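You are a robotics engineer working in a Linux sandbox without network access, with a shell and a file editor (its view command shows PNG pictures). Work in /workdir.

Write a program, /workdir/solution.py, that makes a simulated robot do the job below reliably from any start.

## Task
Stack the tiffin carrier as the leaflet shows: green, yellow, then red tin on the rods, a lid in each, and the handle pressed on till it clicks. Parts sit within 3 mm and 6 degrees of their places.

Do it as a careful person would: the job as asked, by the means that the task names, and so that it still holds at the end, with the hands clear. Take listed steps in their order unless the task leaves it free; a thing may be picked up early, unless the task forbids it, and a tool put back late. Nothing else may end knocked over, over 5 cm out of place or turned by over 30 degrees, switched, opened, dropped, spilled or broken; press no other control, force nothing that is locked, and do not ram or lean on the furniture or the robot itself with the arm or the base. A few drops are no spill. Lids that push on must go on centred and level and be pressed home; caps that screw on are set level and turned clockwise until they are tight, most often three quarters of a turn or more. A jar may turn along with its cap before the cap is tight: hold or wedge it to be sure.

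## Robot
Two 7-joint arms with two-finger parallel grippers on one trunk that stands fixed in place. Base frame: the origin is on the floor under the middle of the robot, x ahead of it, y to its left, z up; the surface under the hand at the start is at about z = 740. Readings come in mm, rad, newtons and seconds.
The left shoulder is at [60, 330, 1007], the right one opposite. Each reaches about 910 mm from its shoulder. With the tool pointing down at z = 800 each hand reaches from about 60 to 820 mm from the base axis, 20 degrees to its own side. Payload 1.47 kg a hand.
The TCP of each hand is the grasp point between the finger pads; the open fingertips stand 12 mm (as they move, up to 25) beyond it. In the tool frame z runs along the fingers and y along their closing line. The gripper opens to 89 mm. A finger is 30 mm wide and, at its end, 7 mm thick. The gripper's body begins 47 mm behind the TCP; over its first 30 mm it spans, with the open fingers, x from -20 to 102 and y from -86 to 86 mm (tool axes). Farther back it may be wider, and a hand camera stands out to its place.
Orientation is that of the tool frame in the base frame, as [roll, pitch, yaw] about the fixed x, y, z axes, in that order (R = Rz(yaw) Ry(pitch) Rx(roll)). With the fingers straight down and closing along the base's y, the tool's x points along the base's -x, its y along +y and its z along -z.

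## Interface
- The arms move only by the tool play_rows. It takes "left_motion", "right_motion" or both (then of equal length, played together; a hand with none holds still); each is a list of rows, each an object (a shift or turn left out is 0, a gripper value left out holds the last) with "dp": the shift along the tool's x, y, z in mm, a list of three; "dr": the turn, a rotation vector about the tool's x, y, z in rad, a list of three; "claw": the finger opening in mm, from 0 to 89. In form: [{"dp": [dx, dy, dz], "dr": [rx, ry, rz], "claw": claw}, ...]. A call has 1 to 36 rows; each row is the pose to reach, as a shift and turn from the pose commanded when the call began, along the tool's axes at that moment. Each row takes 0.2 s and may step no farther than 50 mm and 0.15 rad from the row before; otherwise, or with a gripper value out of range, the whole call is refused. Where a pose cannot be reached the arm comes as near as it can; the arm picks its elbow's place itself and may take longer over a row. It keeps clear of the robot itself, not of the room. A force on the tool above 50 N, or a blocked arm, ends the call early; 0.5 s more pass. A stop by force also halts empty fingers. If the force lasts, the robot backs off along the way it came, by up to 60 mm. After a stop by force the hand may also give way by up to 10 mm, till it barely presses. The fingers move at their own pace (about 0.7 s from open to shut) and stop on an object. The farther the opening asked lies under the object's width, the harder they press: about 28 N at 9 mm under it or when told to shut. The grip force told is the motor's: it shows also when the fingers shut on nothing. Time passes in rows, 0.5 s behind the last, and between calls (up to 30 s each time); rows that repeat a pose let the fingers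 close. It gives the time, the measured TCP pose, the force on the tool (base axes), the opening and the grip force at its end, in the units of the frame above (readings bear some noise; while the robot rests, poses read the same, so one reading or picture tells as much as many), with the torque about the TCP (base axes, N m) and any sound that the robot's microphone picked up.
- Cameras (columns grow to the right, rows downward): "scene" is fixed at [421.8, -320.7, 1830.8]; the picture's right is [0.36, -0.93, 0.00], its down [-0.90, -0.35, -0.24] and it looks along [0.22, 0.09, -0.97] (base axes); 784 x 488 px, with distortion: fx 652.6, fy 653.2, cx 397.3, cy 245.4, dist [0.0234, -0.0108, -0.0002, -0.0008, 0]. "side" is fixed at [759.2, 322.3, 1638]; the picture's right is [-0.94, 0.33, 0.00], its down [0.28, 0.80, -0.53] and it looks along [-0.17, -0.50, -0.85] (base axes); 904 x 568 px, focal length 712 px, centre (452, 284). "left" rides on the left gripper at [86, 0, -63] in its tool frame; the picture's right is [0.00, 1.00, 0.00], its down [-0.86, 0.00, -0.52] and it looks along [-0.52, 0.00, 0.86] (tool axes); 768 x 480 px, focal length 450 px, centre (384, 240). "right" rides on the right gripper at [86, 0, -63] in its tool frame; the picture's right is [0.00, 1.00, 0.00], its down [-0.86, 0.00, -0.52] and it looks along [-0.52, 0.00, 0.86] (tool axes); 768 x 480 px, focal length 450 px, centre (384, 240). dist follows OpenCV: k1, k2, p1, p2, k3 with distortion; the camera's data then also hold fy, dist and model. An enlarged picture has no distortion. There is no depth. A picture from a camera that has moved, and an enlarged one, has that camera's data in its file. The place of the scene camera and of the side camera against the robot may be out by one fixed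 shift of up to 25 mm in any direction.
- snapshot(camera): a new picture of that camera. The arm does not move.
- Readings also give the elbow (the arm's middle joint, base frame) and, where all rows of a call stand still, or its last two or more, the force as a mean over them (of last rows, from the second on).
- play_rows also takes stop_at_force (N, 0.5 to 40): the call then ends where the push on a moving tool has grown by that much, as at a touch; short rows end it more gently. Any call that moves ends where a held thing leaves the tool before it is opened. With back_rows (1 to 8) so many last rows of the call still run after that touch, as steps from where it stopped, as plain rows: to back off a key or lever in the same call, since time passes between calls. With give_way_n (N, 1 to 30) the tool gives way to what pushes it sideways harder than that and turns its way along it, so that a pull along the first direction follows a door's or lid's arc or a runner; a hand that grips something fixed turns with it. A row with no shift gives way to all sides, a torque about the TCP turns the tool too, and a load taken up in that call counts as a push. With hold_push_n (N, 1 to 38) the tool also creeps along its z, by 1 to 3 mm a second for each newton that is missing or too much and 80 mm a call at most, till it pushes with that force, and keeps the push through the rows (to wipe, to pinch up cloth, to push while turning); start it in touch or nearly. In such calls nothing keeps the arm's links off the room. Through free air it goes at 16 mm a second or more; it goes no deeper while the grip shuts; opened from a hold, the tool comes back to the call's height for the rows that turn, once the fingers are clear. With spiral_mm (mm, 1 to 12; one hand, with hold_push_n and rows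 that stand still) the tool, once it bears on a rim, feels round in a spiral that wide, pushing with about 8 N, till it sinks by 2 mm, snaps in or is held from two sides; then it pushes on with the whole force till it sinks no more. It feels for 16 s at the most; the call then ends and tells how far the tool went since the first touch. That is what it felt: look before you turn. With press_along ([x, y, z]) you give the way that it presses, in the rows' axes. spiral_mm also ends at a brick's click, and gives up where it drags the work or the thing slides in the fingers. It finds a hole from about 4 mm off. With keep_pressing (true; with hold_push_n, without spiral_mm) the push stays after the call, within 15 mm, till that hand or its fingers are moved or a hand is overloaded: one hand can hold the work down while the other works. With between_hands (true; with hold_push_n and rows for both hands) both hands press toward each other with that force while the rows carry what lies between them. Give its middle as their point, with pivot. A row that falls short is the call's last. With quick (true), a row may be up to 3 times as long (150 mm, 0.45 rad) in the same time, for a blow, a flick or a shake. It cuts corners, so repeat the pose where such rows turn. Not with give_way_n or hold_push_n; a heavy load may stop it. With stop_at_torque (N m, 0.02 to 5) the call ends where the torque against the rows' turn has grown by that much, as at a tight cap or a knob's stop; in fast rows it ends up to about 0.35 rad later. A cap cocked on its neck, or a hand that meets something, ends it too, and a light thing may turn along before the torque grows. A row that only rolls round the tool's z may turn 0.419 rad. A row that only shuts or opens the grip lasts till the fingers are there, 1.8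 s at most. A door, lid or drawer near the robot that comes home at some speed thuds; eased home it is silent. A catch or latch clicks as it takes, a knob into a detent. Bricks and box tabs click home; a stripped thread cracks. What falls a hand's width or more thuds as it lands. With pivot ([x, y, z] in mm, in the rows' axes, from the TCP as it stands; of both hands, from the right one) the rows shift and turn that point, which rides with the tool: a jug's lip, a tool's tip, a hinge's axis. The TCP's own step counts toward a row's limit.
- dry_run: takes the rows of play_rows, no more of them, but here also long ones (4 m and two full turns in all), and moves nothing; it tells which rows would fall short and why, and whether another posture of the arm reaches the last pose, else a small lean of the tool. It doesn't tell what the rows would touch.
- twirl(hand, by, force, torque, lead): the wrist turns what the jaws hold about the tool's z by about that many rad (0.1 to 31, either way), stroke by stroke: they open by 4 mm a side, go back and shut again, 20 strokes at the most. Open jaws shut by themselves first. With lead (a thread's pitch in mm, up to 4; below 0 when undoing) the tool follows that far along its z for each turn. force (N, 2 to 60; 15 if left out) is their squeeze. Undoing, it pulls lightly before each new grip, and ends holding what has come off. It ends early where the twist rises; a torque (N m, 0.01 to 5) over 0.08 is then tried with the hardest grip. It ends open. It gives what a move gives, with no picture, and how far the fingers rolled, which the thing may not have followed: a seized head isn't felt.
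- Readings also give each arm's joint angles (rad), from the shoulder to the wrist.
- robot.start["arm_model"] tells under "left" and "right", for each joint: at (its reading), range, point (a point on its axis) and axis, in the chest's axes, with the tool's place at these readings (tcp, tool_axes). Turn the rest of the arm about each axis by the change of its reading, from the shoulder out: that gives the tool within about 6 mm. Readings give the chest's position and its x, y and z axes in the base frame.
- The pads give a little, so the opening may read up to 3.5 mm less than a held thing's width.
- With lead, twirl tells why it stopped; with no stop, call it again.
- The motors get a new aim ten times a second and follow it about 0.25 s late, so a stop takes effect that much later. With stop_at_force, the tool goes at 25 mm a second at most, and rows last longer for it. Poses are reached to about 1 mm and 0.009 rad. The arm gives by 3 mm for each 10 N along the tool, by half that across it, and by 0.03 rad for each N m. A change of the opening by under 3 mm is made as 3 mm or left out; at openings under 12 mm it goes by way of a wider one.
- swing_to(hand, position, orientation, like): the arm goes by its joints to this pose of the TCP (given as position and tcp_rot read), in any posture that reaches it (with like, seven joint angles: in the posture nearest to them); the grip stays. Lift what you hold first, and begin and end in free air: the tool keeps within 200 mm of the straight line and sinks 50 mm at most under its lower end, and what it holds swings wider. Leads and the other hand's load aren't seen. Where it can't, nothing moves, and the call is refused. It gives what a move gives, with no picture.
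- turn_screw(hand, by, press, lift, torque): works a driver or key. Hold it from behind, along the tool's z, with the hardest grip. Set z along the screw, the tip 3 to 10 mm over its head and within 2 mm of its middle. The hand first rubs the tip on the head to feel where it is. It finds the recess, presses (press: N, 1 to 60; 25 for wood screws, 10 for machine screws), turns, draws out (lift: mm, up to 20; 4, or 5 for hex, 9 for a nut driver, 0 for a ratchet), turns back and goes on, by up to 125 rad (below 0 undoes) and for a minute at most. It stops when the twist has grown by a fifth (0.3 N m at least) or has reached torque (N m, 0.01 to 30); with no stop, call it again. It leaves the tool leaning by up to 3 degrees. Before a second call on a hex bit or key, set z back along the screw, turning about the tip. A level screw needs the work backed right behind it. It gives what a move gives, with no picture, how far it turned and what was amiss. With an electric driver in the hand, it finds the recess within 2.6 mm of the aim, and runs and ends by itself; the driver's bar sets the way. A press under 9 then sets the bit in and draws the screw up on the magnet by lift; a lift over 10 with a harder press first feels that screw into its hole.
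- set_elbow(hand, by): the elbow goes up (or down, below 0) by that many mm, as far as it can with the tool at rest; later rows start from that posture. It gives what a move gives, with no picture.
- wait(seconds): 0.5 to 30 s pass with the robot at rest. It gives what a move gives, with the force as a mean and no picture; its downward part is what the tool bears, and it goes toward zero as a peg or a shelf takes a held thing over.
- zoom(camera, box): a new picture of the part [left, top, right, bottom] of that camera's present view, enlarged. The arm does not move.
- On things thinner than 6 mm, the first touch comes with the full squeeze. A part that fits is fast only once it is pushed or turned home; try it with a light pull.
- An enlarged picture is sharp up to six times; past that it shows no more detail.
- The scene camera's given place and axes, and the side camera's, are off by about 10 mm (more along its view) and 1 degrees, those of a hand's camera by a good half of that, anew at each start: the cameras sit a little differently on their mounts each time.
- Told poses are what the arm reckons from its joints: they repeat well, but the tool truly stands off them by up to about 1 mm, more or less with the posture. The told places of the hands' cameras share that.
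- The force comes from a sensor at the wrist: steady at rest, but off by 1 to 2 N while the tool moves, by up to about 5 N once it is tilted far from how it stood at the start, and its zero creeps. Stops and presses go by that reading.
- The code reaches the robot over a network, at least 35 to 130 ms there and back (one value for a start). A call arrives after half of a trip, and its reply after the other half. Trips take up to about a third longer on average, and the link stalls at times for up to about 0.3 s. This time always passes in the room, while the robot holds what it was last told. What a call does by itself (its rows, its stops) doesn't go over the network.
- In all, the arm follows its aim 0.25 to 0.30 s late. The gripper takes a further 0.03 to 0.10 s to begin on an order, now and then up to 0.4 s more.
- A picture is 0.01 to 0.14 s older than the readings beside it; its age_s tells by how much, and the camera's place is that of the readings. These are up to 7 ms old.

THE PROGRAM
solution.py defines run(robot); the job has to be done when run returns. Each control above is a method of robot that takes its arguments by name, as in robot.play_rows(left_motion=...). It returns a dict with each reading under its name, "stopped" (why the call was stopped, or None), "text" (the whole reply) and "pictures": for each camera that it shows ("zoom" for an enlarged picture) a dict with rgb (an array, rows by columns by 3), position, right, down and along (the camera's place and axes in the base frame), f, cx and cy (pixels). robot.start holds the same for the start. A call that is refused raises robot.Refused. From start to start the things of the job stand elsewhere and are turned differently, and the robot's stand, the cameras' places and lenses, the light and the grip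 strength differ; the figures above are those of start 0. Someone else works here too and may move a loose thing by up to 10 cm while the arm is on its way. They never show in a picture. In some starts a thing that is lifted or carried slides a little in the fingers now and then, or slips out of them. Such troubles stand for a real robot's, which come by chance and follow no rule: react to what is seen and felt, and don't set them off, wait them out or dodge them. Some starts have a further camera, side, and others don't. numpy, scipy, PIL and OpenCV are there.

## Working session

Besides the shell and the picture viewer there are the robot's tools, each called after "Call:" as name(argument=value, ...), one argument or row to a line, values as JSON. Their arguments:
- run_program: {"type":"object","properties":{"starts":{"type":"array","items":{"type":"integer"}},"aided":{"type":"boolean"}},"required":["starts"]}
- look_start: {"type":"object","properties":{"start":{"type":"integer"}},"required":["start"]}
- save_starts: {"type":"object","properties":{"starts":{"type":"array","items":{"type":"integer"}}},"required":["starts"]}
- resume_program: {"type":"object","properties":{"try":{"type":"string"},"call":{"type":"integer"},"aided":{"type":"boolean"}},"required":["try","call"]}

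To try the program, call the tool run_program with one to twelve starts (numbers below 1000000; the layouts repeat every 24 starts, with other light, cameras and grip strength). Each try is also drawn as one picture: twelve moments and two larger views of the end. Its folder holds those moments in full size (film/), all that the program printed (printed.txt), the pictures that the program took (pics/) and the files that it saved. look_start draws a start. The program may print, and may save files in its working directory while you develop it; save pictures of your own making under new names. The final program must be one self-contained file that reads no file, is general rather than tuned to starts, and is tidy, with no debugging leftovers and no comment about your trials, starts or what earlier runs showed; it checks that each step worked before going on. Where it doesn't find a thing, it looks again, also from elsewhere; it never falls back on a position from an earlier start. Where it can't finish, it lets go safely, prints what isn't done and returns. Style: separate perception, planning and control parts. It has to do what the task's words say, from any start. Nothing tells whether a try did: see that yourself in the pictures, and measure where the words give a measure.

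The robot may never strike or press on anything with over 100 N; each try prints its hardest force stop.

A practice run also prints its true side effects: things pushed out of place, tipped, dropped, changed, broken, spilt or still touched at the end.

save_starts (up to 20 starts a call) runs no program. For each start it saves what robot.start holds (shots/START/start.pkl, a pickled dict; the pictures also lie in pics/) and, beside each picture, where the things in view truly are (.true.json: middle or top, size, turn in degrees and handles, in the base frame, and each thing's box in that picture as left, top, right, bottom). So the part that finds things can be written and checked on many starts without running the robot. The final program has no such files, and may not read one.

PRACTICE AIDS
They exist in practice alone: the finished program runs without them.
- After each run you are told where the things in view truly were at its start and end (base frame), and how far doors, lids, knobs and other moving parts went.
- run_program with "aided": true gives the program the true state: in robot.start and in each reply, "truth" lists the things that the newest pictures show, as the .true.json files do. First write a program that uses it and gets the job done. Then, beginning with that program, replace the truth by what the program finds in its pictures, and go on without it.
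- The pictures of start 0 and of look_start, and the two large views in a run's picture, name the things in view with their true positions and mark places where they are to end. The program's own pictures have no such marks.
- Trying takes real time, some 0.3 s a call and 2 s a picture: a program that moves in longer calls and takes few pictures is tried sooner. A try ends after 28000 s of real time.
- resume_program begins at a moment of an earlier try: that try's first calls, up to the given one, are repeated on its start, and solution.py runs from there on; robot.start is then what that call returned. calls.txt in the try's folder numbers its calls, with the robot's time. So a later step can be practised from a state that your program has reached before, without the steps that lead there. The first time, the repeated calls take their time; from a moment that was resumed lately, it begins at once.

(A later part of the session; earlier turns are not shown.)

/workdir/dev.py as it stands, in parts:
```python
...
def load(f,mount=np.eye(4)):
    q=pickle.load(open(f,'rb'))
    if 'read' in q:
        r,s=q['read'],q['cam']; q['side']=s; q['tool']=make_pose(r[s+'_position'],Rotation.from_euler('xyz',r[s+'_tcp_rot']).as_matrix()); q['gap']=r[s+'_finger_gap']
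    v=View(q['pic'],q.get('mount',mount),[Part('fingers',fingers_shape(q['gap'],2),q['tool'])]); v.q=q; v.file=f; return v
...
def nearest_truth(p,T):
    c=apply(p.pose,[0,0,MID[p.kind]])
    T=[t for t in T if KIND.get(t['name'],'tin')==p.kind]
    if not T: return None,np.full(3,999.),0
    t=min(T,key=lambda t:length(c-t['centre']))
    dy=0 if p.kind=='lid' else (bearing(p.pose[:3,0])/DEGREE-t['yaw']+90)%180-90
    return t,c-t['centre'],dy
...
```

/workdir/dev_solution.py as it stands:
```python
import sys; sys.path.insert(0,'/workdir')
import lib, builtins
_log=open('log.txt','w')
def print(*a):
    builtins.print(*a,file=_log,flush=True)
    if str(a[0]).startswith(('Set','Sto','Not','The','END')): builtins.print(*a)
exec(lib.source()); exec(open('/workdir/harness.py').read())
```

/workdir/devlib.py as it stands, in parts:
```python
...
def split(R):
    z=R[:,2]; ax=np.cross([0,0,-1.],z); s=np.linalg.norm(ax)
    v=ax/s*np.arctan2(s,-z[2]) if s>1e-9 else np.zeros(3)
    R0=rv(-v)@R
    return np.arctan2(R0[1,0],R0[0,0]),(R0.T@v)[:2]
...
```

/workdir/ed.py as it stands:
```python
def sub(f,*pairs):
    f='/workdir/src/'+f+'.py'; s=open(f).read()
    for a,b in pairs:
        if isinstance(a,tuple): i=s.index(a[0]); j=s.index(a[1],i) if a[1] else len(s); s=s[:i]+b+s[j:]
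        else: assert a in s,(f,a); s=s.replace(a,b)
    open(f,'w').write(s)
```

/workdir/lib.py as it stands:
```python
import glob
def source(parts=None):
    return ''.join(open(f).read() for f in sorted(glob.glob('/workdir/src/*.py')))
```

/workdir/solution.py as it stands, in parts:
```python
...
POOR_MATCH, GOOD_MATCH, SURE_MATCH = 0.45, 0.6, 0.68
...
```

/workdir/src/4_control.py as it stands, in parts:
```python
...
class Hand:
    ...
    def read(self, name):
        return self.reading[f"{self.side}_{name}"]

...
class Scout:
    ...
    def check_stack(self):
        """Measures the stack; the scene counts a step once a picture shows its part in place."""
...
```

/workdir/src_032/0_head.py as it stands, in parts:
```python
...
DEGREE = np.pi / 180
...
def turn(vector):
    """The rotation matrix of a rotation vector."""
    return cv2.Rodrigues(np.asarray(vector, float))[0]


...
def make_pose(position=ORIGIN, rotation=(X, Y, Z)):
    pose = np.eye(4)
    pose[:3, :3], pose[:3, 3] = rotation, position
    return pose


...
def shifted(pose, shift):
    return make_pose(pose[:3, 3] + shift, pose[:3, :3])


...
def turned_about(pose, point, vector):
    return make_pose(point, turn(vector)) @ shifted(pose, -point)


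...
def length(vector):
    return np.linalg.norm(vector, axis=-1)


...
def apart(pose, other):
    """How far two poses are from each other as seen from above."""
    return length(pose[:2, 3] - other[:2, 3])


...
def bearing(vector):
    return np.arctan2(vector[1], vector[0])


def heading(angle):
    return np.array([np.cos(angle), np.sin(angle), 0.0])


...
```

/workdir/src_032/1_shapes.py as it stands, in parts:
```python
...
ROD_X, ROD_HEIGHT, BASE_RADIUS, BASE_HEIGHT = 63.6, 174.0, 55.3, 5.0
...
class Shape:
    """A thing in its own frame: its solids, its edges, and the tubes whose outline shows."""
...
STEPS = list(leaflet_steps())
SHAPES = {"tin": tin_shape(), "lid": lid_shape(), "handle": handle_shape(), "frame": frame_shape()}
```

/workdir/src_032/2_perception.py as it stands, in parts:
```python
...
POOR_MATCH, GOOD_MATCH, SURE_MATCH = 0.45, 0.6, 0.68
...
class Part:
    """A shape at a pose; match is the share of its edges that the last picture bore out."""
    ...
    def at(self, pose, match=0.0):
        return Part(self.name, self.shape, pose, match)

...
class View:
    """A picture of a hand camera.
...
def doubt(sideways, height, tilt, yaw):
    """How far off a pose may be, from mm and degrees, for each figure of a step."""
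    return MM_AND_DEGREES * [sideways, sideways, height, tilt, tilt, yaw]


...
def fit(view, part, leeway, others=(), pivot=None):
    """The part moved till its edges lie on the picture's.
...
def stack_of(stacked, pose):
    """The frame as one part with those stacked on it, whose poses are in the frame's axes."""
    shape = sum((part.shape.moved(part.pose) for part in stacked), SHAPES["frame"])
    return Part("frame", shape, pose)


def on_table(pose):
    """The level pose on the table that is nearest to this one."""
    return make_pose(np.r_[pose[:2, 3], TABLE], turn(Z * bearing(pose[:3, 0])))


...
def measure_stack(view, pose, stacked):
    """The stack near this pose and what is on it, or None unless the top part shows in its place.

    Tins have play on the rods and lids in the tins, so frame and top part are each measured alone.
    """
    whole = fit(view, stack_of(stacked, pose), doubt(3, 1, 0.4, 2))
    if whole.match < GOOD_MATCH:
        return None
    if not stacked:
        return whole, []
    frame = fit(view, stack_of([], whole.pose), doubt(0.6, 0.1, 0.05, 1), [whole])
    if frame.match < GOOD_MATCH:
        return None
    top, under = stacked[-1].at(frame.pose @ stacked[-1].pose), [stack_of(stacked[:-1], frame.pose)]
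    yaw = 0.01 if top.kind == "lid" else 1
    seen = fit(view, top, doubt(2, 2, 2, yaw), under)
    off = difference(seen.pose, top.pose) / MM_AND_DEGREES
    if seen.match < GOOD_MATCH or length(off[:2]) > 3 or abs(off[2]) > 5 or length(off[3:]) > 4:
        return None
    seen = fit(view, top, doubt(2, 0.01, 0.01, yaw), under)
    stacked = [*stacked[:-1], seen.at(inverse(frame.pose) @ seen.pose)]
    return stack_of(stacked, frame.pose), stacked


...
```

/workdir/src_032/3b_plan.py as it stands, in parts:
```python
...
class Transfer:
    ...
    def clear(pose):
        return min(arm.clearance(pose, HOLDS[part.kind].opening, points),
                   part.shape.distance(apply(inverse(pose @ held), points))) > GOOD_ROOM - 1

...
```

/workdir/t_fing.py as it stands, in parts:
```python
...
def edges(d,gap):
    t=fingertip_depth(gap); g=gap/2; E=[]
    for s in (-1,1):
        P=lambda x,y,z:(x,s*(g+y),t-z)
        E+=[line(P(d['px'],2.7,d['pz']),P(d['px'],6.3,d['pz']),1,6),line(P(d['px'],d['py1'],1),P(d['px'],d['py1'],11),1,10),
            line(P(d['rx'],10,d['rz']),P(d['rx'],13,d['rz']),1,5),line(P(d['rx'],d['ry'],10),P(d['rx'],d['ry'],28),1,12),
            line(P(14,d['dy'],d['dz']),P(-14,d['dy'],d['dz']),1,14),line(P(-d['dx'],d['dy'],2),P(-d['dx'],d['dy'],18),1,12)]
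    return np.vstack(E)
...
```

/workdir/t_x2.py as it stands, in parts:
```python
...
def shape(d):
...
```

Call:
run_program(
  starts=[96,97,98,99,100,101,102,103,104,105,106,107],
)

```text
start 96: the program ran to its end; ended at 425 s after 211 calls; force stops 0; side effects: none; picture: runs/041_start96/film.png
truly, at the start (base frame, mm): tiffin frame middle [567.0, -147.0, 827.0], turned 6.0 degrees; green tin middle [442.0, -379.0, 764.0], turned 65.0 degrees; tin lid middle [669.0, 89.0, 748.0], turned -75.0 degrees; yellow tin middle [529.0, 29.0, 764.0], turned 85.0 degrees; tin lid middle [701.0, -405.0, 748.0], turned -1.0 degrees; red tin middle [830.0, -571.0, 764.0], turned 104.0 degrees; tin lid middle [747.0, -100.0, 748.0], turned -110.0 degrees; tiffin handle middle [739.0, -223.0, 750.0], turned -169.0 degrees
truly, at the end (base frame, mm): tiffin frame middle [568.0, -147.0, 827.0], turned 7.0 degrees; green tin middle [569.0, -147.0, 769.0], turned 6.0 degrees; tin lid middle [567.0, -147.0, 886.0], turned -83.0 degrees; yellow tin middle [568.0, -147.0, 819.0], turned 7.0 degrees; tin lid middle [569.0, -146.0, 786.0], turned 34.0 degrees; red tin middle [568.0, -147.0, 869.0], turned -173.0 degrees; tin lid middle [568.0, -146.0, 836.0], turned -119.0 degrees; tiffin handle middle [568.0, -147.0, 920.0], turned -173.0 degrees
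The carrier is stacked and its handle has clicked.

start 97: the program ran to its end; ended at 494 s after 225 calls; force stops 0; side effects: none; picture: runs/041_start97/film.png
truly, at the start (base frame, mm): tiffin frame middle [553.0, -191.0, 827.0], turned 108.0 degrees; green tin middle [570.0, -377.0, 764.0], turned -85.0 degrees; tin lid middle [719.0, 150.0, 748.0], turned 81.0 degrees; yellow tin middle [490.0, 113.0, 764.0], turned 156.0 degrees; tin lid middle [734.0, -354.0, 748.0], turned 148.0 degrees; red tin middle [484.0, -568.0, 764.0], turned -152.0 degrees; tin lid middle [663.0, 6.0, 748.0], turned -75.0 degrees; tiffin handle middle [770.0, -153.0, 764.0], turned -113.0 degrees
truly, at the end (base frame, mm): tiffin frame middle [552.0, -192.0, 827.0], turned 107.0 degrees; green tin middle [553.0, -192.0, 769.0], turned -73.0 degrees; tin lid middle [552.0, -193.0, 886.0], turned 65.0 degrees; yellow tin middle [552.0, -193.0, 819.0], turned 107.0 degrees; tin lid middle [552.0, -193.0, 786.0], turned 136.0 degrees; red tin middle [552.0, -193.0, 869.0], turned 107.0 degrees; tin lid middle [552.0, -193.0, 836.0], turned -134.0 degrees; tiffin handle middle [552.0, -192.0, 920.0], turned 107.0 degrees
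The carrier is stacked and its handle has clicked.

start 98: the program ran to its end; ended at 543 s after 253 calls; force stops 0; side effects: none; picture: runs/041_start98/film.png
truly, at the start (base frame, mm): tiffin frame middle [538.0, -191.0, 827.0], turned 112.0 degrees; green tin middle [547.0, -411.0, 764.0], turned -16.0 degrees; tin lid middle [487.0, 225.0, 748.0], turned 113.0 degrees; yellow tin middle [581.0, 29.0, 764.0], turned 3.0 degrees; tin lid middle [700.0, -244.0, 748.0], turned -90.0 degrees; red tin middle [730.0, -420.0, 764.0], turned -117.0 degrees; tin lid middle [740.0, 109.0, 748.0], turned -70.0 degrees; tiffin handle middle [747.0, -77.0, 750.0], turned -76.0 degrees
truly, at the end (base frame, mm): tiffin frame middle [539.0, -191.0, 827.0], turned 112.0 degrees; green tin middle [540.0, -191.0, 769.0], turned -68.0 degrees; tin lid middle [539.0, -190.0, 836.0], turned -11.0 degrees; yellow tin middle [538.0, -191.0, 819.0], turned -69.0 degrees; tin lid middle [540.0, -190.0, 786.0], turned -114.0 degrees; red tin middle [539.0, -190.0, 869.0], turned 111.0 degrees; tin lid middle [538.0, -190.0, 886.0], turned -80.0 degrees; tiffin handle middle [539.0, -191.0, 920.0], turned -68.0 degrees
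Setback: the green tin has moved.
The carrier is stacked and its handle has clicked.

start 99: the program ran to its end; ended at 544 s after 241 calls; force stops 0; side effects: none; picture: runs/041_start99/film.png
truly, at the start (base frame, mm): tiffin frame middle [711.0, -39.0, 827.0], turned -99.0 degrees; green tin middle [499.0, -120.0, 764.0], turned -35.0 degrees; tin lid middle [682.0, 325.0, 748.0], turned 40.0 degrees; yellow tin middle [521.0, 49.0, 764.0], turned 3.0 degrees; tin lid middle [767.0, -235.0, 748.0], turned 134.0 degrees; red tin middle [650.0, -391.0, 764.0], turned -14.0 degrees; tin lid middle [709.0, 131.0, 748.0], turned 27.0 degrees; tiffin handle middle [834.0, 10.0, 764.0], turned -111.0 degrees
truly, at the end (base frame, mm): tiffin frame middle [712.0, -38.0, 827.0], turned -98.0 degrees; green tin middle [712.0, -37.0, 769.0], turned 82.0 degrees; tin lid middle [711.0, -37.0, 886.0], turned -39.0 degrees; yellow tin middle [711.0, -37.0, 819.0], turned 82.0 degrees; tin lid middle [713.0, -38.0, 786.0], turned -173.0 degrees; red tin middle [711.0, -37.0, 869.0], turned 82.0 degrees; tin lid middle [712.0, -36.0, 836.0], turned -12.0 degrees; tiffin handle middle [712.0, -38.0, 920.0], turned -98.0 degrees
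The carrier is stacked and its handle has clicked.

start 100: the program ran to its end; ended at 453 s after 216 calls; force stops 0; side effects: none; picture: runs/041_start100/film.png
truly, at the start (base frame, mm): tiffin frame middle [661.0, -184.0, 827.0], turned 8.0 degrees; green tin middle [530.0, -364.0, 764.0], turned -86.0 degrees; tin lid middle [599.0, 184.0, 748.0], turned -88.0 degrees; yellow tin middle [421.0, 34.0, 764.0], turned -115.0 degrees; tin lid middle [465.0, -162.0, 748.0], turned 74.0 degrees; red tin middle [540.0, -559.0, 764.0], turned -1.0 degrees; tin lid middle [697.0, 17.0, 748.0], turned 13.0 degrees; tiffin handle middle [788.0, -153.0, 764.0], turned -99.0 degrees
truly, at the end (base frame, mm): tiffin frame middle [662.0, -184.0, 827.0], turned 8.0 degrees; green tin middle [663.0, -185.0, 769.0], turned 8.0 degrees; tin lid middle [662.0, -183.0, 886.0], turned -118.0 degrees; yellow tin middle [662.0, -183.0, 819.0], turned -172.0 degrees; tin lid middle [663.0, -184.0, 786.0], turned 82.0 degrees; red tin middle [663.0, -184.0, 869.0], turned 8.0 degrees; tin lid middle [663.0, -184.0, 836.0], turned -9.0 degrees; tiffin handle middle [662.0, -184.0, 920.0], turned 8.0 degrees
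The carrier is stacked and its handle has clicked.

start 101: the program ran to its end; ended at 468 s after 226 calls; force stops 0; side effects: none; picture: runs/041_start101/film.png
truly, at the start (base frame, mm): tiffin frame middle [609.0, -75.0, 827.0], turned -171.0 degrees; green tin middle [538.0, -253.0, 764.0], turned -16.0 degrees; tin lid middle [737.0, 300.0, 748.0], turned 2.0 degrees; yellow tin middle [460.0, 164.0, 764.0], turned -158.0 degrees; tin lid middle [803.0, -394.0, 748.0], turned 176.0 degrees; red tin middle [638.0, -534.0, 764.0], turned -144.0 degrees; tin lid middle [731.0, 78.0, 748.0], turned 168.0 degrees; tiffin handle middle [744.0, -110.0, 764.0], turned -105.0 degrees
truly, at the end (base frame, mm): tiffin frame middle [611.0, -75.0, 827.0], turned -172.0 degrees; green tin middle [611.0, -76.0, 769.0], turned 8.0 degrees; tin lid middle [610.0, -74.0, 886.0], turned -31.0 degrees; yellow tin middle [611.0, -73.0, 819.0], turned -172.0 degrees; tin lid middle [611.0, -75.0, 786.0], turned -147.0 degrees; red tin middle [611.0, -75.0, 869.0], turned -172.0 degrees; tin lid middle [611.0, -74.0, 836.0], turned 162.0 degrees; tiffin handle middle [611.0, -75.0, 920.0], turned -172.0 degrees
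Setback: the lid has moved.
The carrier is stacked and its handle has clicked.

start 102: the program ran to its end; ended at 622 s after 279 calls; force stops 0; side effects: none; picture: runs/041_start102/film.png
truly, at the start (base frame, mm): tiffin frame middle [679.0, -81.0, 827.0], turned -150.0 degrees; green tin middle [549.0, -287.0, 764.0], turned -63.0 degrees; tin lid middle [723.0, 291.0, 748.0], turned -7.0 degrees; yellow tin middle [531.0, 95.0, 764.0], turned -4.0 degrees; tin lid middle [753.0, -283.0, 748.0], turned 0.0 degrees; red tin middle [721.0, -503.0, 764.0], turned -12.0 degrees; tin lid middle [681.0, 76.0, 748.0], turned -93.0 degrees; tiffin handle middle [422.0, -90.0, 750.0], turned -55.0 degrees
truly, at the end (base frame, mm): tiffin frame middle [680.0, -81.0, 827.0], turned -150.0 degrees; green tin middle [680.0, -82.0, 769.0], turned 31.0 degrees; tin lid middle [681.0, -79.0, 886.0], turned -49.0 degrees; yellow tin middle [680.0, -81.0, 819.0], turned 30.0 degrees; tin lid middle [681.0, -80.0, 786.0], turned 32.0 degrees; red tin middle [680.0, -80.0, 869.0], turned 31.0 degrees; tin lid middle [681.0, -81.0, 836.0], turned -107.0 degrees; tiffin handle middle [680.0, -81.0, 920.0], turned -150.0 degrees
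Setback: the lid has moved.
Setback: the part left the fingers.
Setback: the part left the fingers.
The carrier is stacked and its handle has clicked.

start 103: the program ran to its end; ended at 630 s after 293 calls; force stops 0; side effects: none; picture: runs/041_start103/film.png
truly, at the start (base frame, mm): tiffin frame middle [614.0, -113.0, 827.0], turned -89.0 degrees; green tin middle [421.0, -201.0, 764.0], turned -61.0 degrees; tin lid middle [844.0, 270.0, 748.0], turned -20.0 degrees; yellow tin middle [557.0, 69.0, 764.0], turned -78.0 degrees; tin lid middle [717.0, -331.0, 748.0], turned -114.0 degrees; red tin middle [687.0, -546.0, 764.0], turned -72.0 degrees; tin lid middle [732.0, 126.0, 748.0], turned -89.0 degrees; tiffin handle middle [728.0, -83.0, 750.0], turned -100.0 degrees
truly, at the end (base frame, mm): tiffin frame middle [612.0, -112.0, 827.0], turned -88.0 degrees; green tin middle [613.0, -112.0, 769.0], turned 92.0 degrees; tin lid middle [613.0, -111.0, 886.0], turned -83.0 degrees; yellow tin middle [613.0, -112.0, 819.0], turned -88.0 degrees; tin lid middle [613.0, -112.0, 786.0], turned -52.0 degrees; red tin middle [613.0, -111.0, 869.0], turned 92.0 degrees; tin lid middle [612.0, -112.0, 836.0], turned -83.0 degrees; tiffin handle middle [612.0, -112.0, 920.0], turned -88.0 degrees
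Setback: the yellow tin has moved.
Setback: the part left the fingers.
Setback: the part left the fingers.
Setback: the part left the fingers.
The carrier is stacked and its handle has clicked.

start 104: the program ran to its end; ended at 542 s after 255 calls; force stops 0; side effects: none; picture: runs/041_start104/film.png
truly, at the start (base frame, mm): tiffin frame middle [623.0, -68.0, 827.0], turned -173.0 degrees; green tin middle [447.0, -150.0, 764.0], turned -61.0 degrees; tin lid middle [682.0, 382.0, 748.0], turned -46.0 degrees; yellow tin middle [480.0, 155.0, 764.0], turned 114.0 degrees; tin lid middle [660.0, -445.0, 748.0], turned 33.0 degrees; red tin middle [467.0, -460.0, 764.0], turned 95.0 degrees; tin lid middle [707.0, 111.0, 748.0], turned -168.0 degrees; tiffin handle middle [765.0, -71.0, 750.0], turned 77.0 degrees
truly, at the end (base frame, mm): tiffin frame middle [623.0, -67.0, 827.0], turned -173.0 degrees; green tin middle [624.0, -67.0, 769.0], turned 7.0 degrees; tin lid middle [624.0, -68.0, 886.0], turned -126.0 degrees; yellow tin middle [624.0, -66.0, 819.0], turned 7.0 degrees; tin lid middle [623.0, -67.0, 786.0], turned 70.0 degrees; red tin middle [623.0, -68.0, 869.0], turned -173.0 degrees; tin lid middle [624.0, -67.0, 836.0], turned -175.0 degrees; tiffin handle middle [623.0, -67.0, 920.0], turned 7.0 degrees
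The carrier is stacked and its handle has clicked.

start 105: the program ran to its end; ended at 649 s after 291 calls; force stops 0; side effects: none; picture: runs/041_start105/film.png
truly, at the start (base frame, mm): tiffin frame middle [631.0, -105.0, 827.0], turned -89.0 degrees; green tin middle [432.0, -213.0, 764.0], turned -66.0 degrees; tin lid middle [630.0, 272.0, 748.0], turned -129.0 degrees; yellow tin middle [431.0, -34.0, 764.0], turned -177.0 degrees; tin lid middle [717.0, -267.0, 748.0], turned -62.0 degrees; red tin middle [758.0, -529.0, 764.0], turned 9.0 degrees; tin lid middle [718.0, 63.0, 748.0], turned 144.0 degrees; tiffin handle middle [611.0, -406.0, 750.0], turned 17.0 degrees
truly, at the end (base frame, mm): tiffin frame middle [631.0, -105.0, 827.0], turned -89.0 degrees; green tin middle [632.0, -105.0, 769.0], turned 91.0 degrees; tin lid middle [632.0, -105.0, 886.0], turned 146.0 degrees; yellow tin middle [632.0, -105.0, 819.0], turned -89.0 degrees; tin lid middle [633.0, -106.0, 786.0], turned -15.0 degrees; red tin middle [631.0, -105.0, 869.0], turned 92.0 degrees; tin lid middle [632.0, -105.0, 836.0], turned -169.0 degrees; tiffin handle middle [631.0, -105.0, 920.0], turned 91.0 degrees
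Setback: the lid has moved.
The carrier is stacked and its handle has clicked.

start 106: the program ran to its end; ended at 561 s after 270 calls; force stops 0; side effects: none; picture: runs/041_start106/film.png
truly, at the start (base frame, mm): tiffin frame middle [563.0, -34.0, 827.0], turned 8.0 degrees; green tin middle [482.0, -240.0, 764.0], turned -9.0 degrees; tin lid middle [688.0, 342.0, 748.0], turned 73.0 degrees; yellow tin middle [482.0, 167.0, 764.0], turned 10.0 degrees; tin lid middle [764.0, -256.0, 748.0], turned -160.0 degrees; red tin middle [756.0, -478.0, 764.0], turned 22.0 degrees; tin lid middle [713.0, 162.0, 748.0], turned -70.0 degrees; tiffin handle middle [731.0, -77.0, 750.0], turned 37.0 degrees
truly, at the end (base frame, mm): tiffin frame middle [563.0, -34.0, 827.0], turned 7.0 degrees; green tin middle [563.0, -34.0, 769.0], turned 6.0 degrees; tin lid middle [564.0, -33.0, 886.0], turned 42.0 degrees; yellow tin middle [563.0, -34.0, 819.0], turned 7.0 degrees; tin lid middle [564.0, -34.0, 786.0], turned 178.0 degrees; red tin middle [563.0, -34.0, 869.0], turned 7.0 degrees; tin lid middle [564.0, -34.0, 836.0], turned -130.0 degrees; tiffin handle middle [563.0, -34.0, 920.0], turned 7.0 degrees
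Setback: the red tin has moved.
The carrier is stacked and its handle has clicked.

start 107: the program ran to its end; ended at 802 s after 334 calls; force stops 0; side effects: none; picture: runs/041_start107/film.png
truly, at the start (base frame, mm): tiffin frame middle [526.0, -178.0, 827.0], turned -4.0 degrees; green tin middle [515.0, -401.0, 764.0], turned -96.0 degrees; tin lid middle [748.0, 160.0, 748.0], turned -7.0 degrees; yellow tin middle [576.0, 29.0, 764.0], turned 58.0 degrees; tin lid middle [689.0, -412.0, 748.0], turned 175.0 degrees; red tin middle [729.0, -577.0, 764.0], turned 179.0 degrees; tin lid middle [742.0, -13.0, 748.0], turned -105.0 degrees; tiffin handle middle [727.0, -173.0, 750.0], turned 82.0 degrees; leaflet middle [943.0, -211.0, 873.0], turned -96.0 degrees
truly, at the end (base frame, mm): tiffin frame middle [526.0, -178.0, 827.0], turned -5.0 degrees; green tin middle [527.0, -179.0, 769.0], turned -5.0 degrees; tin lid middle [528.0, -177.0, 886.0], turned -41.0 degrees; yellow tin middle [527.0, -179.0, 819.0], turned -5.0 degrees; tin lid middle [527.0, -178.0, 786.0], turned -162.0 degrees; red tin middle [527.0, -178.0, 869.0], turned 175.0 degrees; tin lid middle [527.0, -178.0, 836.0], turned -128.0 degrees; tiffin handle middle [494.0, 43.0, 750.0], turned 53.0 degrees
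Setback: the part left the fingers.
Setback: the part left the fingers.
Setback: the lid has moved.
Setback: the part left the fingers.
Setback: the part left the fingers.
Setback: the frame isn't to be seen.
Setback: the frame isn't to be seen.
Setback: the frame isn't to be seen.
Setback: the frame isn't to be seen.
Setback: the frame isn't to be seen.
Setback: the frame isn't to be seen.
Setback: the frame isn't to be seen.
Setback: the part left the fingers.
Setback: the frame isn't to be seen.
Setback: the frame isn't to be seen.
Setback: the frame isn't to be seen.
Setback: the frame isn't to be seen.
Not done: put on the handle, press the handle till it clicks.
```

```bash
cd /workdir && cmp solution.py cand_040.py && cp solution.py good_040.py; cat runs/04[01]_*/printed.txt | cut -c1-60 | sort | uniq -c; echo "tries with slips: $(grep -l 'left the fingers' runs/04[01]_*/printed.txt | wc -l)"
```

```text
      1 Not done: put on the handle, press the handle till it clicks
     11 Setback: the frame isn't to be seen.
      2 Setback: the green tin has moved.
      7 Setback: the lid has moved.
     37 Setback: the part left the fingers.
      1 Setback: the red tin has moved.
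      1 Setback: the right hand didn't arrive: stopped in row 1 (rig
      1 Setback: the yellow tin has moved.
     23 The carrier is stacked and its handle has clicked.
tries with slips: 11
```

```bash
cd /workdir && ls runs/041_start107/pics | grep png | wc -l; ls runs/041_start107/pics | tail -4; python - <<'EOF'
import glob,cv2,numpy as np
F=sorted(glob.glob('runs/041_start107/pics/*.png'))[-3:]
cv2.imwrite('v107.png',np.hstack([cv2.imread(f)[0:300,210:570] for f in F]))
EOF
cp dev_solution.py solution.py
```

```text
96
378_right.json
378_right.png
381_right.json
381_right.png
```

View /workdir/v107.png

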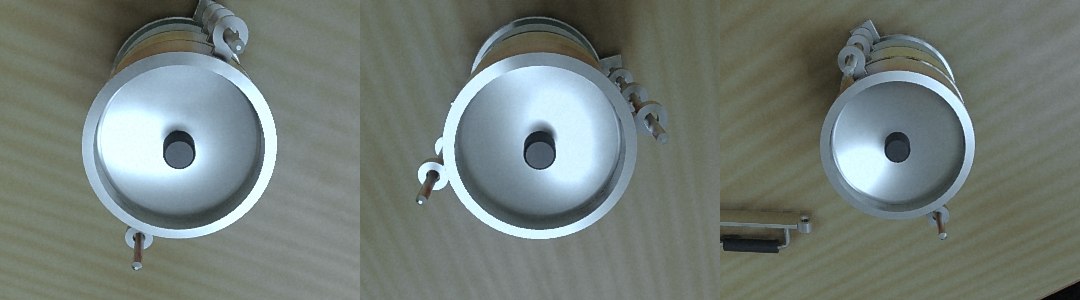

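Call:
run_program(
  starts=[107],
  aided=true,
)

```text
start 107: the program ran to its end; ended at 509 s after 247 calls; force stops 0; side effects: none; picture: runs/042_start107/film.png
truly, at the start (base frame, mm): tiffin frame middle [526.0, -178.0, 827.0], turned -4.0 degrees; green tin middle [515.0, -401.0, 764.0], turned -96.0 degrees; tin lid middle [748.0, 160.0, 748.0], turned -7.0 degrees; yellow tin middle [576.0, 29.0, 764.0], turned 58.0 degrees; tin lid middle [689.0, -412.0, 748.0], turned 175.0 degrees; red tin middle [729.0, -577.0, 764.0], turned 179.0 degrees; tin lid middle [742.0, -13.0, 748.0], turned -105.0 degrees; tiffin handle middle [727.0, -173.0, 750.0], turned 82.0 degrees; leaflet middle [943.0, -211.0, 873.0], turned -96.0 degrees
truly, at the end (base frame, mm): tiffin frame middle [527.0, -180.0, 827.0], turned -3.0 degrees; green tin middle [527.0, -180.0, 769.0], turned -4.0 degrees; tin lid middle [528.0, -180.0, 886.0], turned -10.0 degrees; yellow tin middle [527.0, -180.0, 819.0], turned -3.0 degrees; tin lid middle [528.0, -180.0, 786.0], turned -142.0 degrees; red tin middle [527.0, -180.0, 869.0], turned 177.0 degrees; tin lid middle [528.0, -180.0, 836.0], turned -108.0 degrees; tiffin handle middle [527.0, -180.0, 920.0], turned -3.0 degrees
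Setback: the part left the fingers.
The carrier is stacked and its handle has clicked.
END clock 508.7 looks 50 cpu 39
```

```bash
cd /workdir && cp good_040.py solution.py
```

```text
(no output)
```

```bash
cd /workdir && cat runs/041_start107/pics/381_right.json | tr -d ' \n' | cut -c1-330; echo; cat > t_107.py <<'EOF'
from dev import *
R=[pickle.load(open(f,'rb')) for f in sorted(glob.glob('runs/042_start107/*check_stack.pkl'))]
r=[x for x in R if x['steps']==6][-1]
def view_of(f):
    j=json.load(open(f[:-4]+'.json')); j['rgb']=cv2.imread(f)[:,:,::-1]; return View(j,r['mount'])
stacked=[Part(n,SHAPES[n.split()[-1]],p) for n,p in r['stacked']]
pose=make_pose((526,-178,740),turn(Z*-5*DEGREE))
if __name__=='__main__':
    import dev
    _f=fit; log=[]
    def f2(*a,**k):
        p=_f(*a,**k); log.append(f'{p.match:.2f}'); return p
    dev.fit=f2
    for f in sorted(glob.glob('runs/041_start107/pics/*.png'))[-6:]:
        v=view_of(f)
        for st in (stacked[:-1]+[stacked[-1].at(make_pose(Z*stacked[-1].pose[2,3]))],[p.at(make_pose(Z*p.pose[2,3])) for p in stacked]):
            log.append('ok |' if measure_stack(v,pose,st) else 'NO |')
        print(f[-13:-10],*log); log.clear()
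EOF
python t_107.py; grep -A9 "LOOK.*check_stack" runs/042_start107/log.txt | grep -E "LOOK|measure_stack" | awk '{printf "%s ", ($1=="LOOK") ? "\n"substr($2,1,3) : $4}' | tail -7
```

```text
{"position":[613.9,-234.2,1184.3],"right":[-0.5534,-0.833,-0.0004],"down":[-0.7131,0.4735,0.5169],"along":[-0.4304,0.2863,-0.856],"f":449.7,"cx":384.0,"cy":240.0,"age_s":0.111}

370 0.71 0.56 NO | 0.80 0.56 NO |
372 0.70 0.50 NO | 0.77 0.52 NO |
374 0.74 0.52 NO | 0.79 0.53 NO |
376 0.71 0.51 NO | 0.79 0.52 NO |
378 0.70 0.54 NO | 0.77 0.56 NO |
381 0.75 0.54 NO | 0.80 0.53 NO |
034 0.82 0.74 tin tin 
035 
037 0.66 0.79 0.43 0.66 0.79 0.43 0.82 0.73 tin 
042 0.85 0.74 0.92 0.92 
043 
045 0.65 0.83 0.26 0.65 0.83 0.26 0.76 0.60 0.93 
050 0.80 0.80 0.87 0.85 
```

```bash
cd /workdir && cat > t_fm.py <<'EOF'
from t_107 import *
from multiprocessing import Pool
def outer(whole):
    s=whole.shape; return Part('frame',Shape(s.solids,[s.edges[length(s.edges[:,:2])>BASE_RADIUS+1]],SHAPES['frame'].outlines),whole.pose)
def scores(v,pose,st):
    out=[]
    for dy in (0,12,-20,35,-55,90):
        whole=fit(v,stack_of(st,pose@make_pose(rotation=turn(Z*dy*DEGREE))),doubt(3,1,.4,2))
        fr=fit(v,stack_of([],whole.pose),doubt(.6,.1,.05,1),[whole]); o=fit(v,outer(whole),doubt(.6,.1,.05,1))
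        err=abs((bearing(fr.pose[:3,0])-bearing(pose[:3,0]))/DEGREE+90)%180-90
        out.append((len(st),dy,abs(err),whole.match,fr.match,o.match))
    return out
def job(f):
    if f.endswith('png'): return scores(view_of(f),pose,[p.at(make_pose(Z*p.pose[2,3])) for p in stacked])
    v=load(f); nxt=sorted(glob.glob(f.rsplit('/',1)[0]+'/*.pkl')); i=nxt.index(f)
    q=pickle.load(open(nxt[min(i+1,len(nxt)-1)],'rb'))
    if q['stack'] is None or q['steps']<2: return []
    st=[Part(n,SHAPES[n.split()[-1]],p) for n,p in q['stacked']]
    return scores(v,on_table(q['stack']),st)
F=[f for d in ('028','029','031','039','042') for f in sorted(glob.glob(f'runs/{d}_*/*check_stack.pkl'))]
with Pool(2) as P: A=np.array(sum(P.map(job,F),[])); B=np.array(sum(P.map(job,sorted(glob.glob('runs/041_start107/pics/*.png'))[-6:]),[]))
np.save('fm.npy',A)
G=A[A[:,1]==0]; W=np.vstack([A,B]); W=W[(W[:,2]>5)&(W[:,3]>.6)]; print(len(G),len(W))
for c,n in ((3,'whole'),(4,'frame'),(5,'outer')):
    print(n,'right',np.sort(G[:,c])[[0,1,2,5,15,len(G)//2]],'107',B[B[:,1]==0][:,c],'wrong',np.sort(W[:,c])[[len(W)//2,-15,-5,-3,-2,-1]])
EOF
time python t_fm.py
```

```text
324 814
whole right [0.58 0.61 0.67 0.73 0.81 0.88] 107 [0.8  0.77 0.79 0.79 0.77 0.8 ] wrong [0.64 0.73 0.75 0.78 0.78 0.79]
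frame right [0.   0.6  0.61 0.65 0.69 0.79] 107 [0.56 0.52 0.53 0.52 0.56 0.53] wrong [0.35 0.46 0.5  0.5  0.5  0.53]
outer right [0.47 0.55 0.65 0.71 0.73 0.81] 107 [0.6  0.6  0.64 0.61 0.63 0.68] wrong [0.17 0.3  0.37 0.38 0.39 0.4 ]
real	3m14.262s
user	6m6.562s
sys	0m4.414s
```

```bash
cd /workdir && cat > e1.py <<'EOF'
from ed import sub
sub('2_perception',
('''def on_table(pose):''','''def flanks_of(stack):
    """The stack with only the edges that show its yaw: those of the rods and of what is on them."""
    edges = stack.shape.edges[length(stack.shape.edges[:, :2]) > BASE_RADIUS + 1]
    return Part("frame", Shape(stack.shape.solids, [edges], SHAPES["frame"].outlines), stack.pose)


def on_table(pose):'''),
('''    frame = fit(view, stack_of([], whole.pose), doubt(0.6, 0.1, 0.05, 1), [whole])
    if frame.match < GOOD_MATCH:
        return None
''','''    play = doubt(0.6, 0.1, 0.05, 1)
    if fit(view, flanks_of(whole), play).match < POOR_MATCH:
        return None
    frame = fit(view, stack_of([], whole.pose), play, [whole])
'''))
EOF
python e1.py; python lint.py; python t_107.py; cat > t_ms.py <<'EOF'
from dev import *
from multiprocessing import Pool
def job(f):
    v=load(f); nxt=sorted(glob.glob(f.rsplit('/',1)[0]+'/*.pkl')); i=nxt.index(f); q=pickle.load(open(nxt[min(i+1,len(nxt)-1)],'rb'))
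    if q['stack'] is None or q['steps']<1: return []
    st=[Part(n,SHAPES[n.split()[-1]],p) for n,p in q['stacked']]; P=on_table(q['stack']); rng=np.random.default_rng(i); out=[]
    def t(name,pose,s):
        r=measure_stack(v,pose,s); bad=r and (apart(r[0].pose,P)>3 or abs((bearing(r[0].pose[:3,0])-bearing(P[:3,0])+np.pi/2)%np.pi-np.pi/2)>3*DEGREE)
        out.append((name,'misplaced' if bad else bool(r)))
    t('right',P,st)
    for dy in (10,-25,60): t('yaw',P@make_pose(rotation=turn(Z*dy*DEGREE)),st)
    for d in (6,12): t(f'top off {d}',P,st[:-1]+[st[-1].at(shifted(st[-1].pose,d*heading(rng.uniform(0,7))))])
    if len(st)<7: s=STEPS[len(st)]; t('one more',P,st+[Part(s.name,SHAPES[s.name.split()[-1]],make_pose(Z*s.seat))])
    return out
F=[f for d in ('029','031','039','042') for f in sorted(glob.glob(f'runs/{d}_*/*check_stack.pkl'))]
print(sorted(Counter(sum(Pool(2).map(job,F),[])).items(),key=str))
EOF
python t_ms.py; for k in "line_up .*tin" "line_up lid" "line_up handle" "line_up frame" "measure_part .*tin" "measure_part lid" "measure_part handle"; do echo "$k: $(cat runs/0{28,29,31,39,42}_*/log.txt | grep -oE "FIT $k [01]\.[0-9]+" | awk '$NF>0.4{print $NF}' | sort -n | head -5 | xargs)"; done
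```

```text
unused ['run']
undefined []
1713 lines
370 0.71 0.59 0.56 0.91 0.91 ok | 0.80 0.60 0.56 0.92 0.91 ok |
372 0.70 0.56 0.50 0.89 0.89 ok | 0.77 0.60 0.52 0.89 0.89 ok |
374 0.74 0.65 0.52 0.89 0.88 ok | 0.79 0.64 0.53 0.89 0.88 ok |
376 0.71 0.60 0.51 0.92 0.91 ok | 0.79 0.61 0.52 0.92 0.91 ok |
378 0.70 0.57 0.54 0.91 0.90 ok | 0.77 0.63 0.56 0.91 0.90 ok |
381 0.75 0.70 0.54 0.89 0.88 ok | 0.80 0.68 0.53 0.89 0.89 ok |
[(('one more', False), 185), (('one more', True), 3), (('right', 'misplaced'), 1), (('right', False), 2), (('right', True), 217), (('top off 12', False), 220), (('top off 6', 'misplaced'), 85), (('top off 6', False), 134), (('top off 6', True), 1), (('yaw', 'misplaced'), 3), (('yaw', False), 657)]
line_up .*tin: 0.84 0.86 0.88 0.88 0.89
line_up lid: 0.78 0.79 0.79 0.80 0.80
line_up handle: 0.77 0.77 0.77 0.78 0.80
line_up frame: 0.67 0.69 0.70 0.70 0.70
measure_part .*tin: 0.86 0.89 0.89 0.89 0.89
measure_part lid: 0.86 0.86 0.87 0.87 0.87
measure_part handle: 0.73 0.76 0.78 0.79 0.80
```

```bash
cd /workdir && python - <<'EOF'
s=open('t_ms.py').read()
s=s.replace("        out.append((name,'misplaced' if bad else bool(r)))","""        old=r and good_040.measure_stack(v,pose,s)
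        if r and (name=='one more' or (bad and name in('yaw','right'))):
            tr,e,dy=nearest_truth(r[0],v.q['truth']); n=sum(length(np.subtract(x['centre'],tr['centre'])[:2])<4 for x in v.q['truth'])-1
            print(name,f[5:-16],'claims',len(s),'truly',n,'err',e.round(1),round(dy,1),'old',bool(old))
        if name=='top off 6' and bad: out.append(('6 off accepted; old too',bool(old)))""")
s=s.replace("from multiprocessing","import good_040\nfrom multiprocessing")
open('t_ms2.py','w').write(s)
EOF
python t_ms2.py
```

```text
yaw 031_start15/034 claims 5 truly 5 err [ 0.1  0.9 -0.3] 3.0 old False
one more 029_start54/015 claims 2 truly 2 err [1.4 0.4 0.6] -0.3 old True
one more 029_start54/049 claims 7 truly 7 err [1.4 0.4 1.1] 0.2 old False
right 029_start54/051 claims 7 truly 7 err [ 1.1 -0.1 -0.1] 0.2 old False
yaw 031_start15/053 claims 6 truly 6 err [ 1.1  0.3 -0.4] 4.3 old False
yaw 031_start15/065 claims 6 truly 6 err [ 1.   0.3 -0.1] 4.2 old False
one more 042_start107/050 claims 7 truly 7 err [-0.6  0.8 -0.6] 0.0 old True
[(('6 off accepted; old too', False), 84), (('6 off accepted; old too', True), 1)]
```

```bash
cd /workdir && cat > t_ms3.py <<'EOF'
from dev import *
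import dev
from multiprocessing import Pool
_f=fit; log=[]
def f2(*a,**k):
    p=_f(*a,**k); log.append(p.match); return p
dev.fit=f2; dev.POOR_MATCH=0
def job(f):
    v=load(f); nxt=sorted(glob.glob(f.rsplit('/',1)[0]+'/*.pkl')); i=nxt.index(f); q=pickle.load(open(nxt[min(i+1,len(nxt)-1)],'rb'))
    if q['stack'] is None or q['steps']<1: return []
    st=[Part(n,SHAPES[n.split()[-1]],p) for n,p in q['stacked']]; P=on_table(q['stack']); out=[]
    st[-1]=st[-1].at(make_pose(Z*st[-1].pose[2,3]))
    def t(k,s):
        log.clear()
        if measure_stack(v,P,s): out.append((k,len(s),*log[:3]))
    t(0,st)
    if len(st)%2:
        for e,w in itertools.product((1,-1),(1,-1)): t(1,st[:-1]+[st[-1].at(turned_about(st[-1].pose,X*ROD_X*e,Z*w*5.3*DEGREE))])
    return out
F=[f for d in ('028','029','031','039','042') for f in sorted(glob.glob(f'runs/{d}_*/*check_stack.pkl'))]
A=np.array(sum(Pool(2).map(job,F),[]))
for n in range(1,8):
    G=A[(A[:,0]==0)&(A[:,1]==n)]; W=A[(A[:,0]==1)&(A[:,1]==n)]
    print(n,'right',len(G),'flank',np.sort(G[:,3])[:3],'frame',np.sort(G[:,4])[:3],*(('| one rod',len(W),'flank',np.sort(W[:,3])[-3:],'frame',np.sort(W[:,4])[-3:]) if len(W) else ()))
EOF
python t_ms3.py
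```

```text
1 right 35 flank [0.76 0.76 0.77] frame [0.69 0.72 0.72] | one rod 77 flank [0.76 0.78 0.81] frame [0.6  0.6  0.74]
2 right 34 flank [0.7  0.72 0.74] frame [0.53 0.65 0.74]
3 right 58 flank [0.69 0.71 0.73] frame [0.65 0.67 0.69] | one rod 108 flank [0.69 0.7  0.7 ] frame [0.6  0.62 0.63]
4 right 35 flank [0.63 0.64 0.68] frame [0.48 0.64 0.73]
5 right 62 flank [0.58 0.61 0.64] frame [0.61 0.64 0.64] | one rod 171 flank [0.73 0.75 0.78] frame [0.64 0.64 0.67]
6 right 79 flank [0.54 0.66 0.66] frame [0.57 0.59 0.59]
7 right 54 flank [0.73 0.73 0.74] frame [0.   0.72 0.73]
```

```bash
cd /workdir && python - <<'EOF'
s=open('t_ms3.py').read()
s=s.replace("if measure_stack(v,P,s): out.append((k,len(s),*log[:3]))","""if measure_stack(v,P,s):
            whole=_f(v,stack_of(s,P),doubt(3,1,.4,2)); top=s[-1].at(whole.pose@s[-1].pose); low=flanks_of(stack_of(s[:-1],whole.pose))
            a=_f(v,low,doubt(.6,.1,.05,1),[top]); b=_f(v,low,doubt(3,.1,.05,3),[top])
            out.append((k,len(s),log[2],a.match,b.match-a.match))""")
s=s[:s.index('for n in range(1,8)')]+"""
for n in range(1,8):
    G=A[(A[:,0]==0)&(A[:,1]==n)]; W=A[(A[:,0]==1)&(A[:,1]==n)]
    print(n,'right low',np.sort(G[:,3])[:3],'gain',np.sort(G[:,4])[-2:],*(('| one rod',len(W),'low',np.sort(W[:,3])[[len(W)//2,-10,-1]],'gain',np.sort(W[:,4])[[0,10,len(W)//2]],'pass',((W[:,3]>.45)&(W[:,4]<.12)).sum(),'old',(W[:,2]>.6).sum()) if len(W) else ()))
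"""
open('t_ms4.py','w').write(s)
EOF
python t_ms4.py
```

```text
1 right low [0.63 0.66 0.67] gain [0.01 0.02] | one rod 77 low [0.47 0.56 0.74] gain [-0.04  0.12  0.24] pass 8 old 3
2 right low [0.69 0.73 0.74] gain [0.01 0.02]
3 right low [0.61 0.63 0.63] gain [0.02 0.02] | one rod 108 low [0.44 0.54 0.64] gain [0.02 0.1  0.24] pass 5 old 2
4 right low [0.62 0.64 0.68] gain [0.02 0.02]
5 right low [0.6  0.62 0.63] gain [0.03 0.03] | one rod 171 low [0.44 0.61 0.66] gain [-0.55 -0.01  0.19] pass 40 old 12
6 right low [0.53 0.65 0.65] gain [0.03 0.03]
7 right low [0.   0.62 0.63] gain [0.02 0.02]
```

```bash
cd /workdir && cat > e1.py <<'EOF'
from ed import sub
sub('2_perception',
("POOR_MATCH, GOOD_MATCH, SURE_MATCH = 0.45, 0.6, 0.68","POOR_MATCH, FAIR_MATCH, GOOD_MATCH, SURE_MATCH = 0.45, 0.55, 0.6, 0.68"),
('''so frame and top part are each measured alone.
''','''so frame and top part are each measured alone.
    The frame's own match is what shows that a tin or the handle is on both rods.
'''),
('''    frame = fit(view, stack_of([], whole.pose), play, [whole])
''','''    frame = fit(view, stack_of([], whole.pose), play, [whole])
    if stacked[-1].kind != "lid" and frame.match < FAIR_MATCH:
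        return None
'''))
EOF
python e1.py; python lint.py; python t_107.py | grep -c "ok | .*ok"; python -c "import lib;open('solution.py','w').write(lib.source())" && python -c "import solution" && cp solution.py cand_043.py
```

```text
unused ['run']
undefined []
1716 lines
6
```

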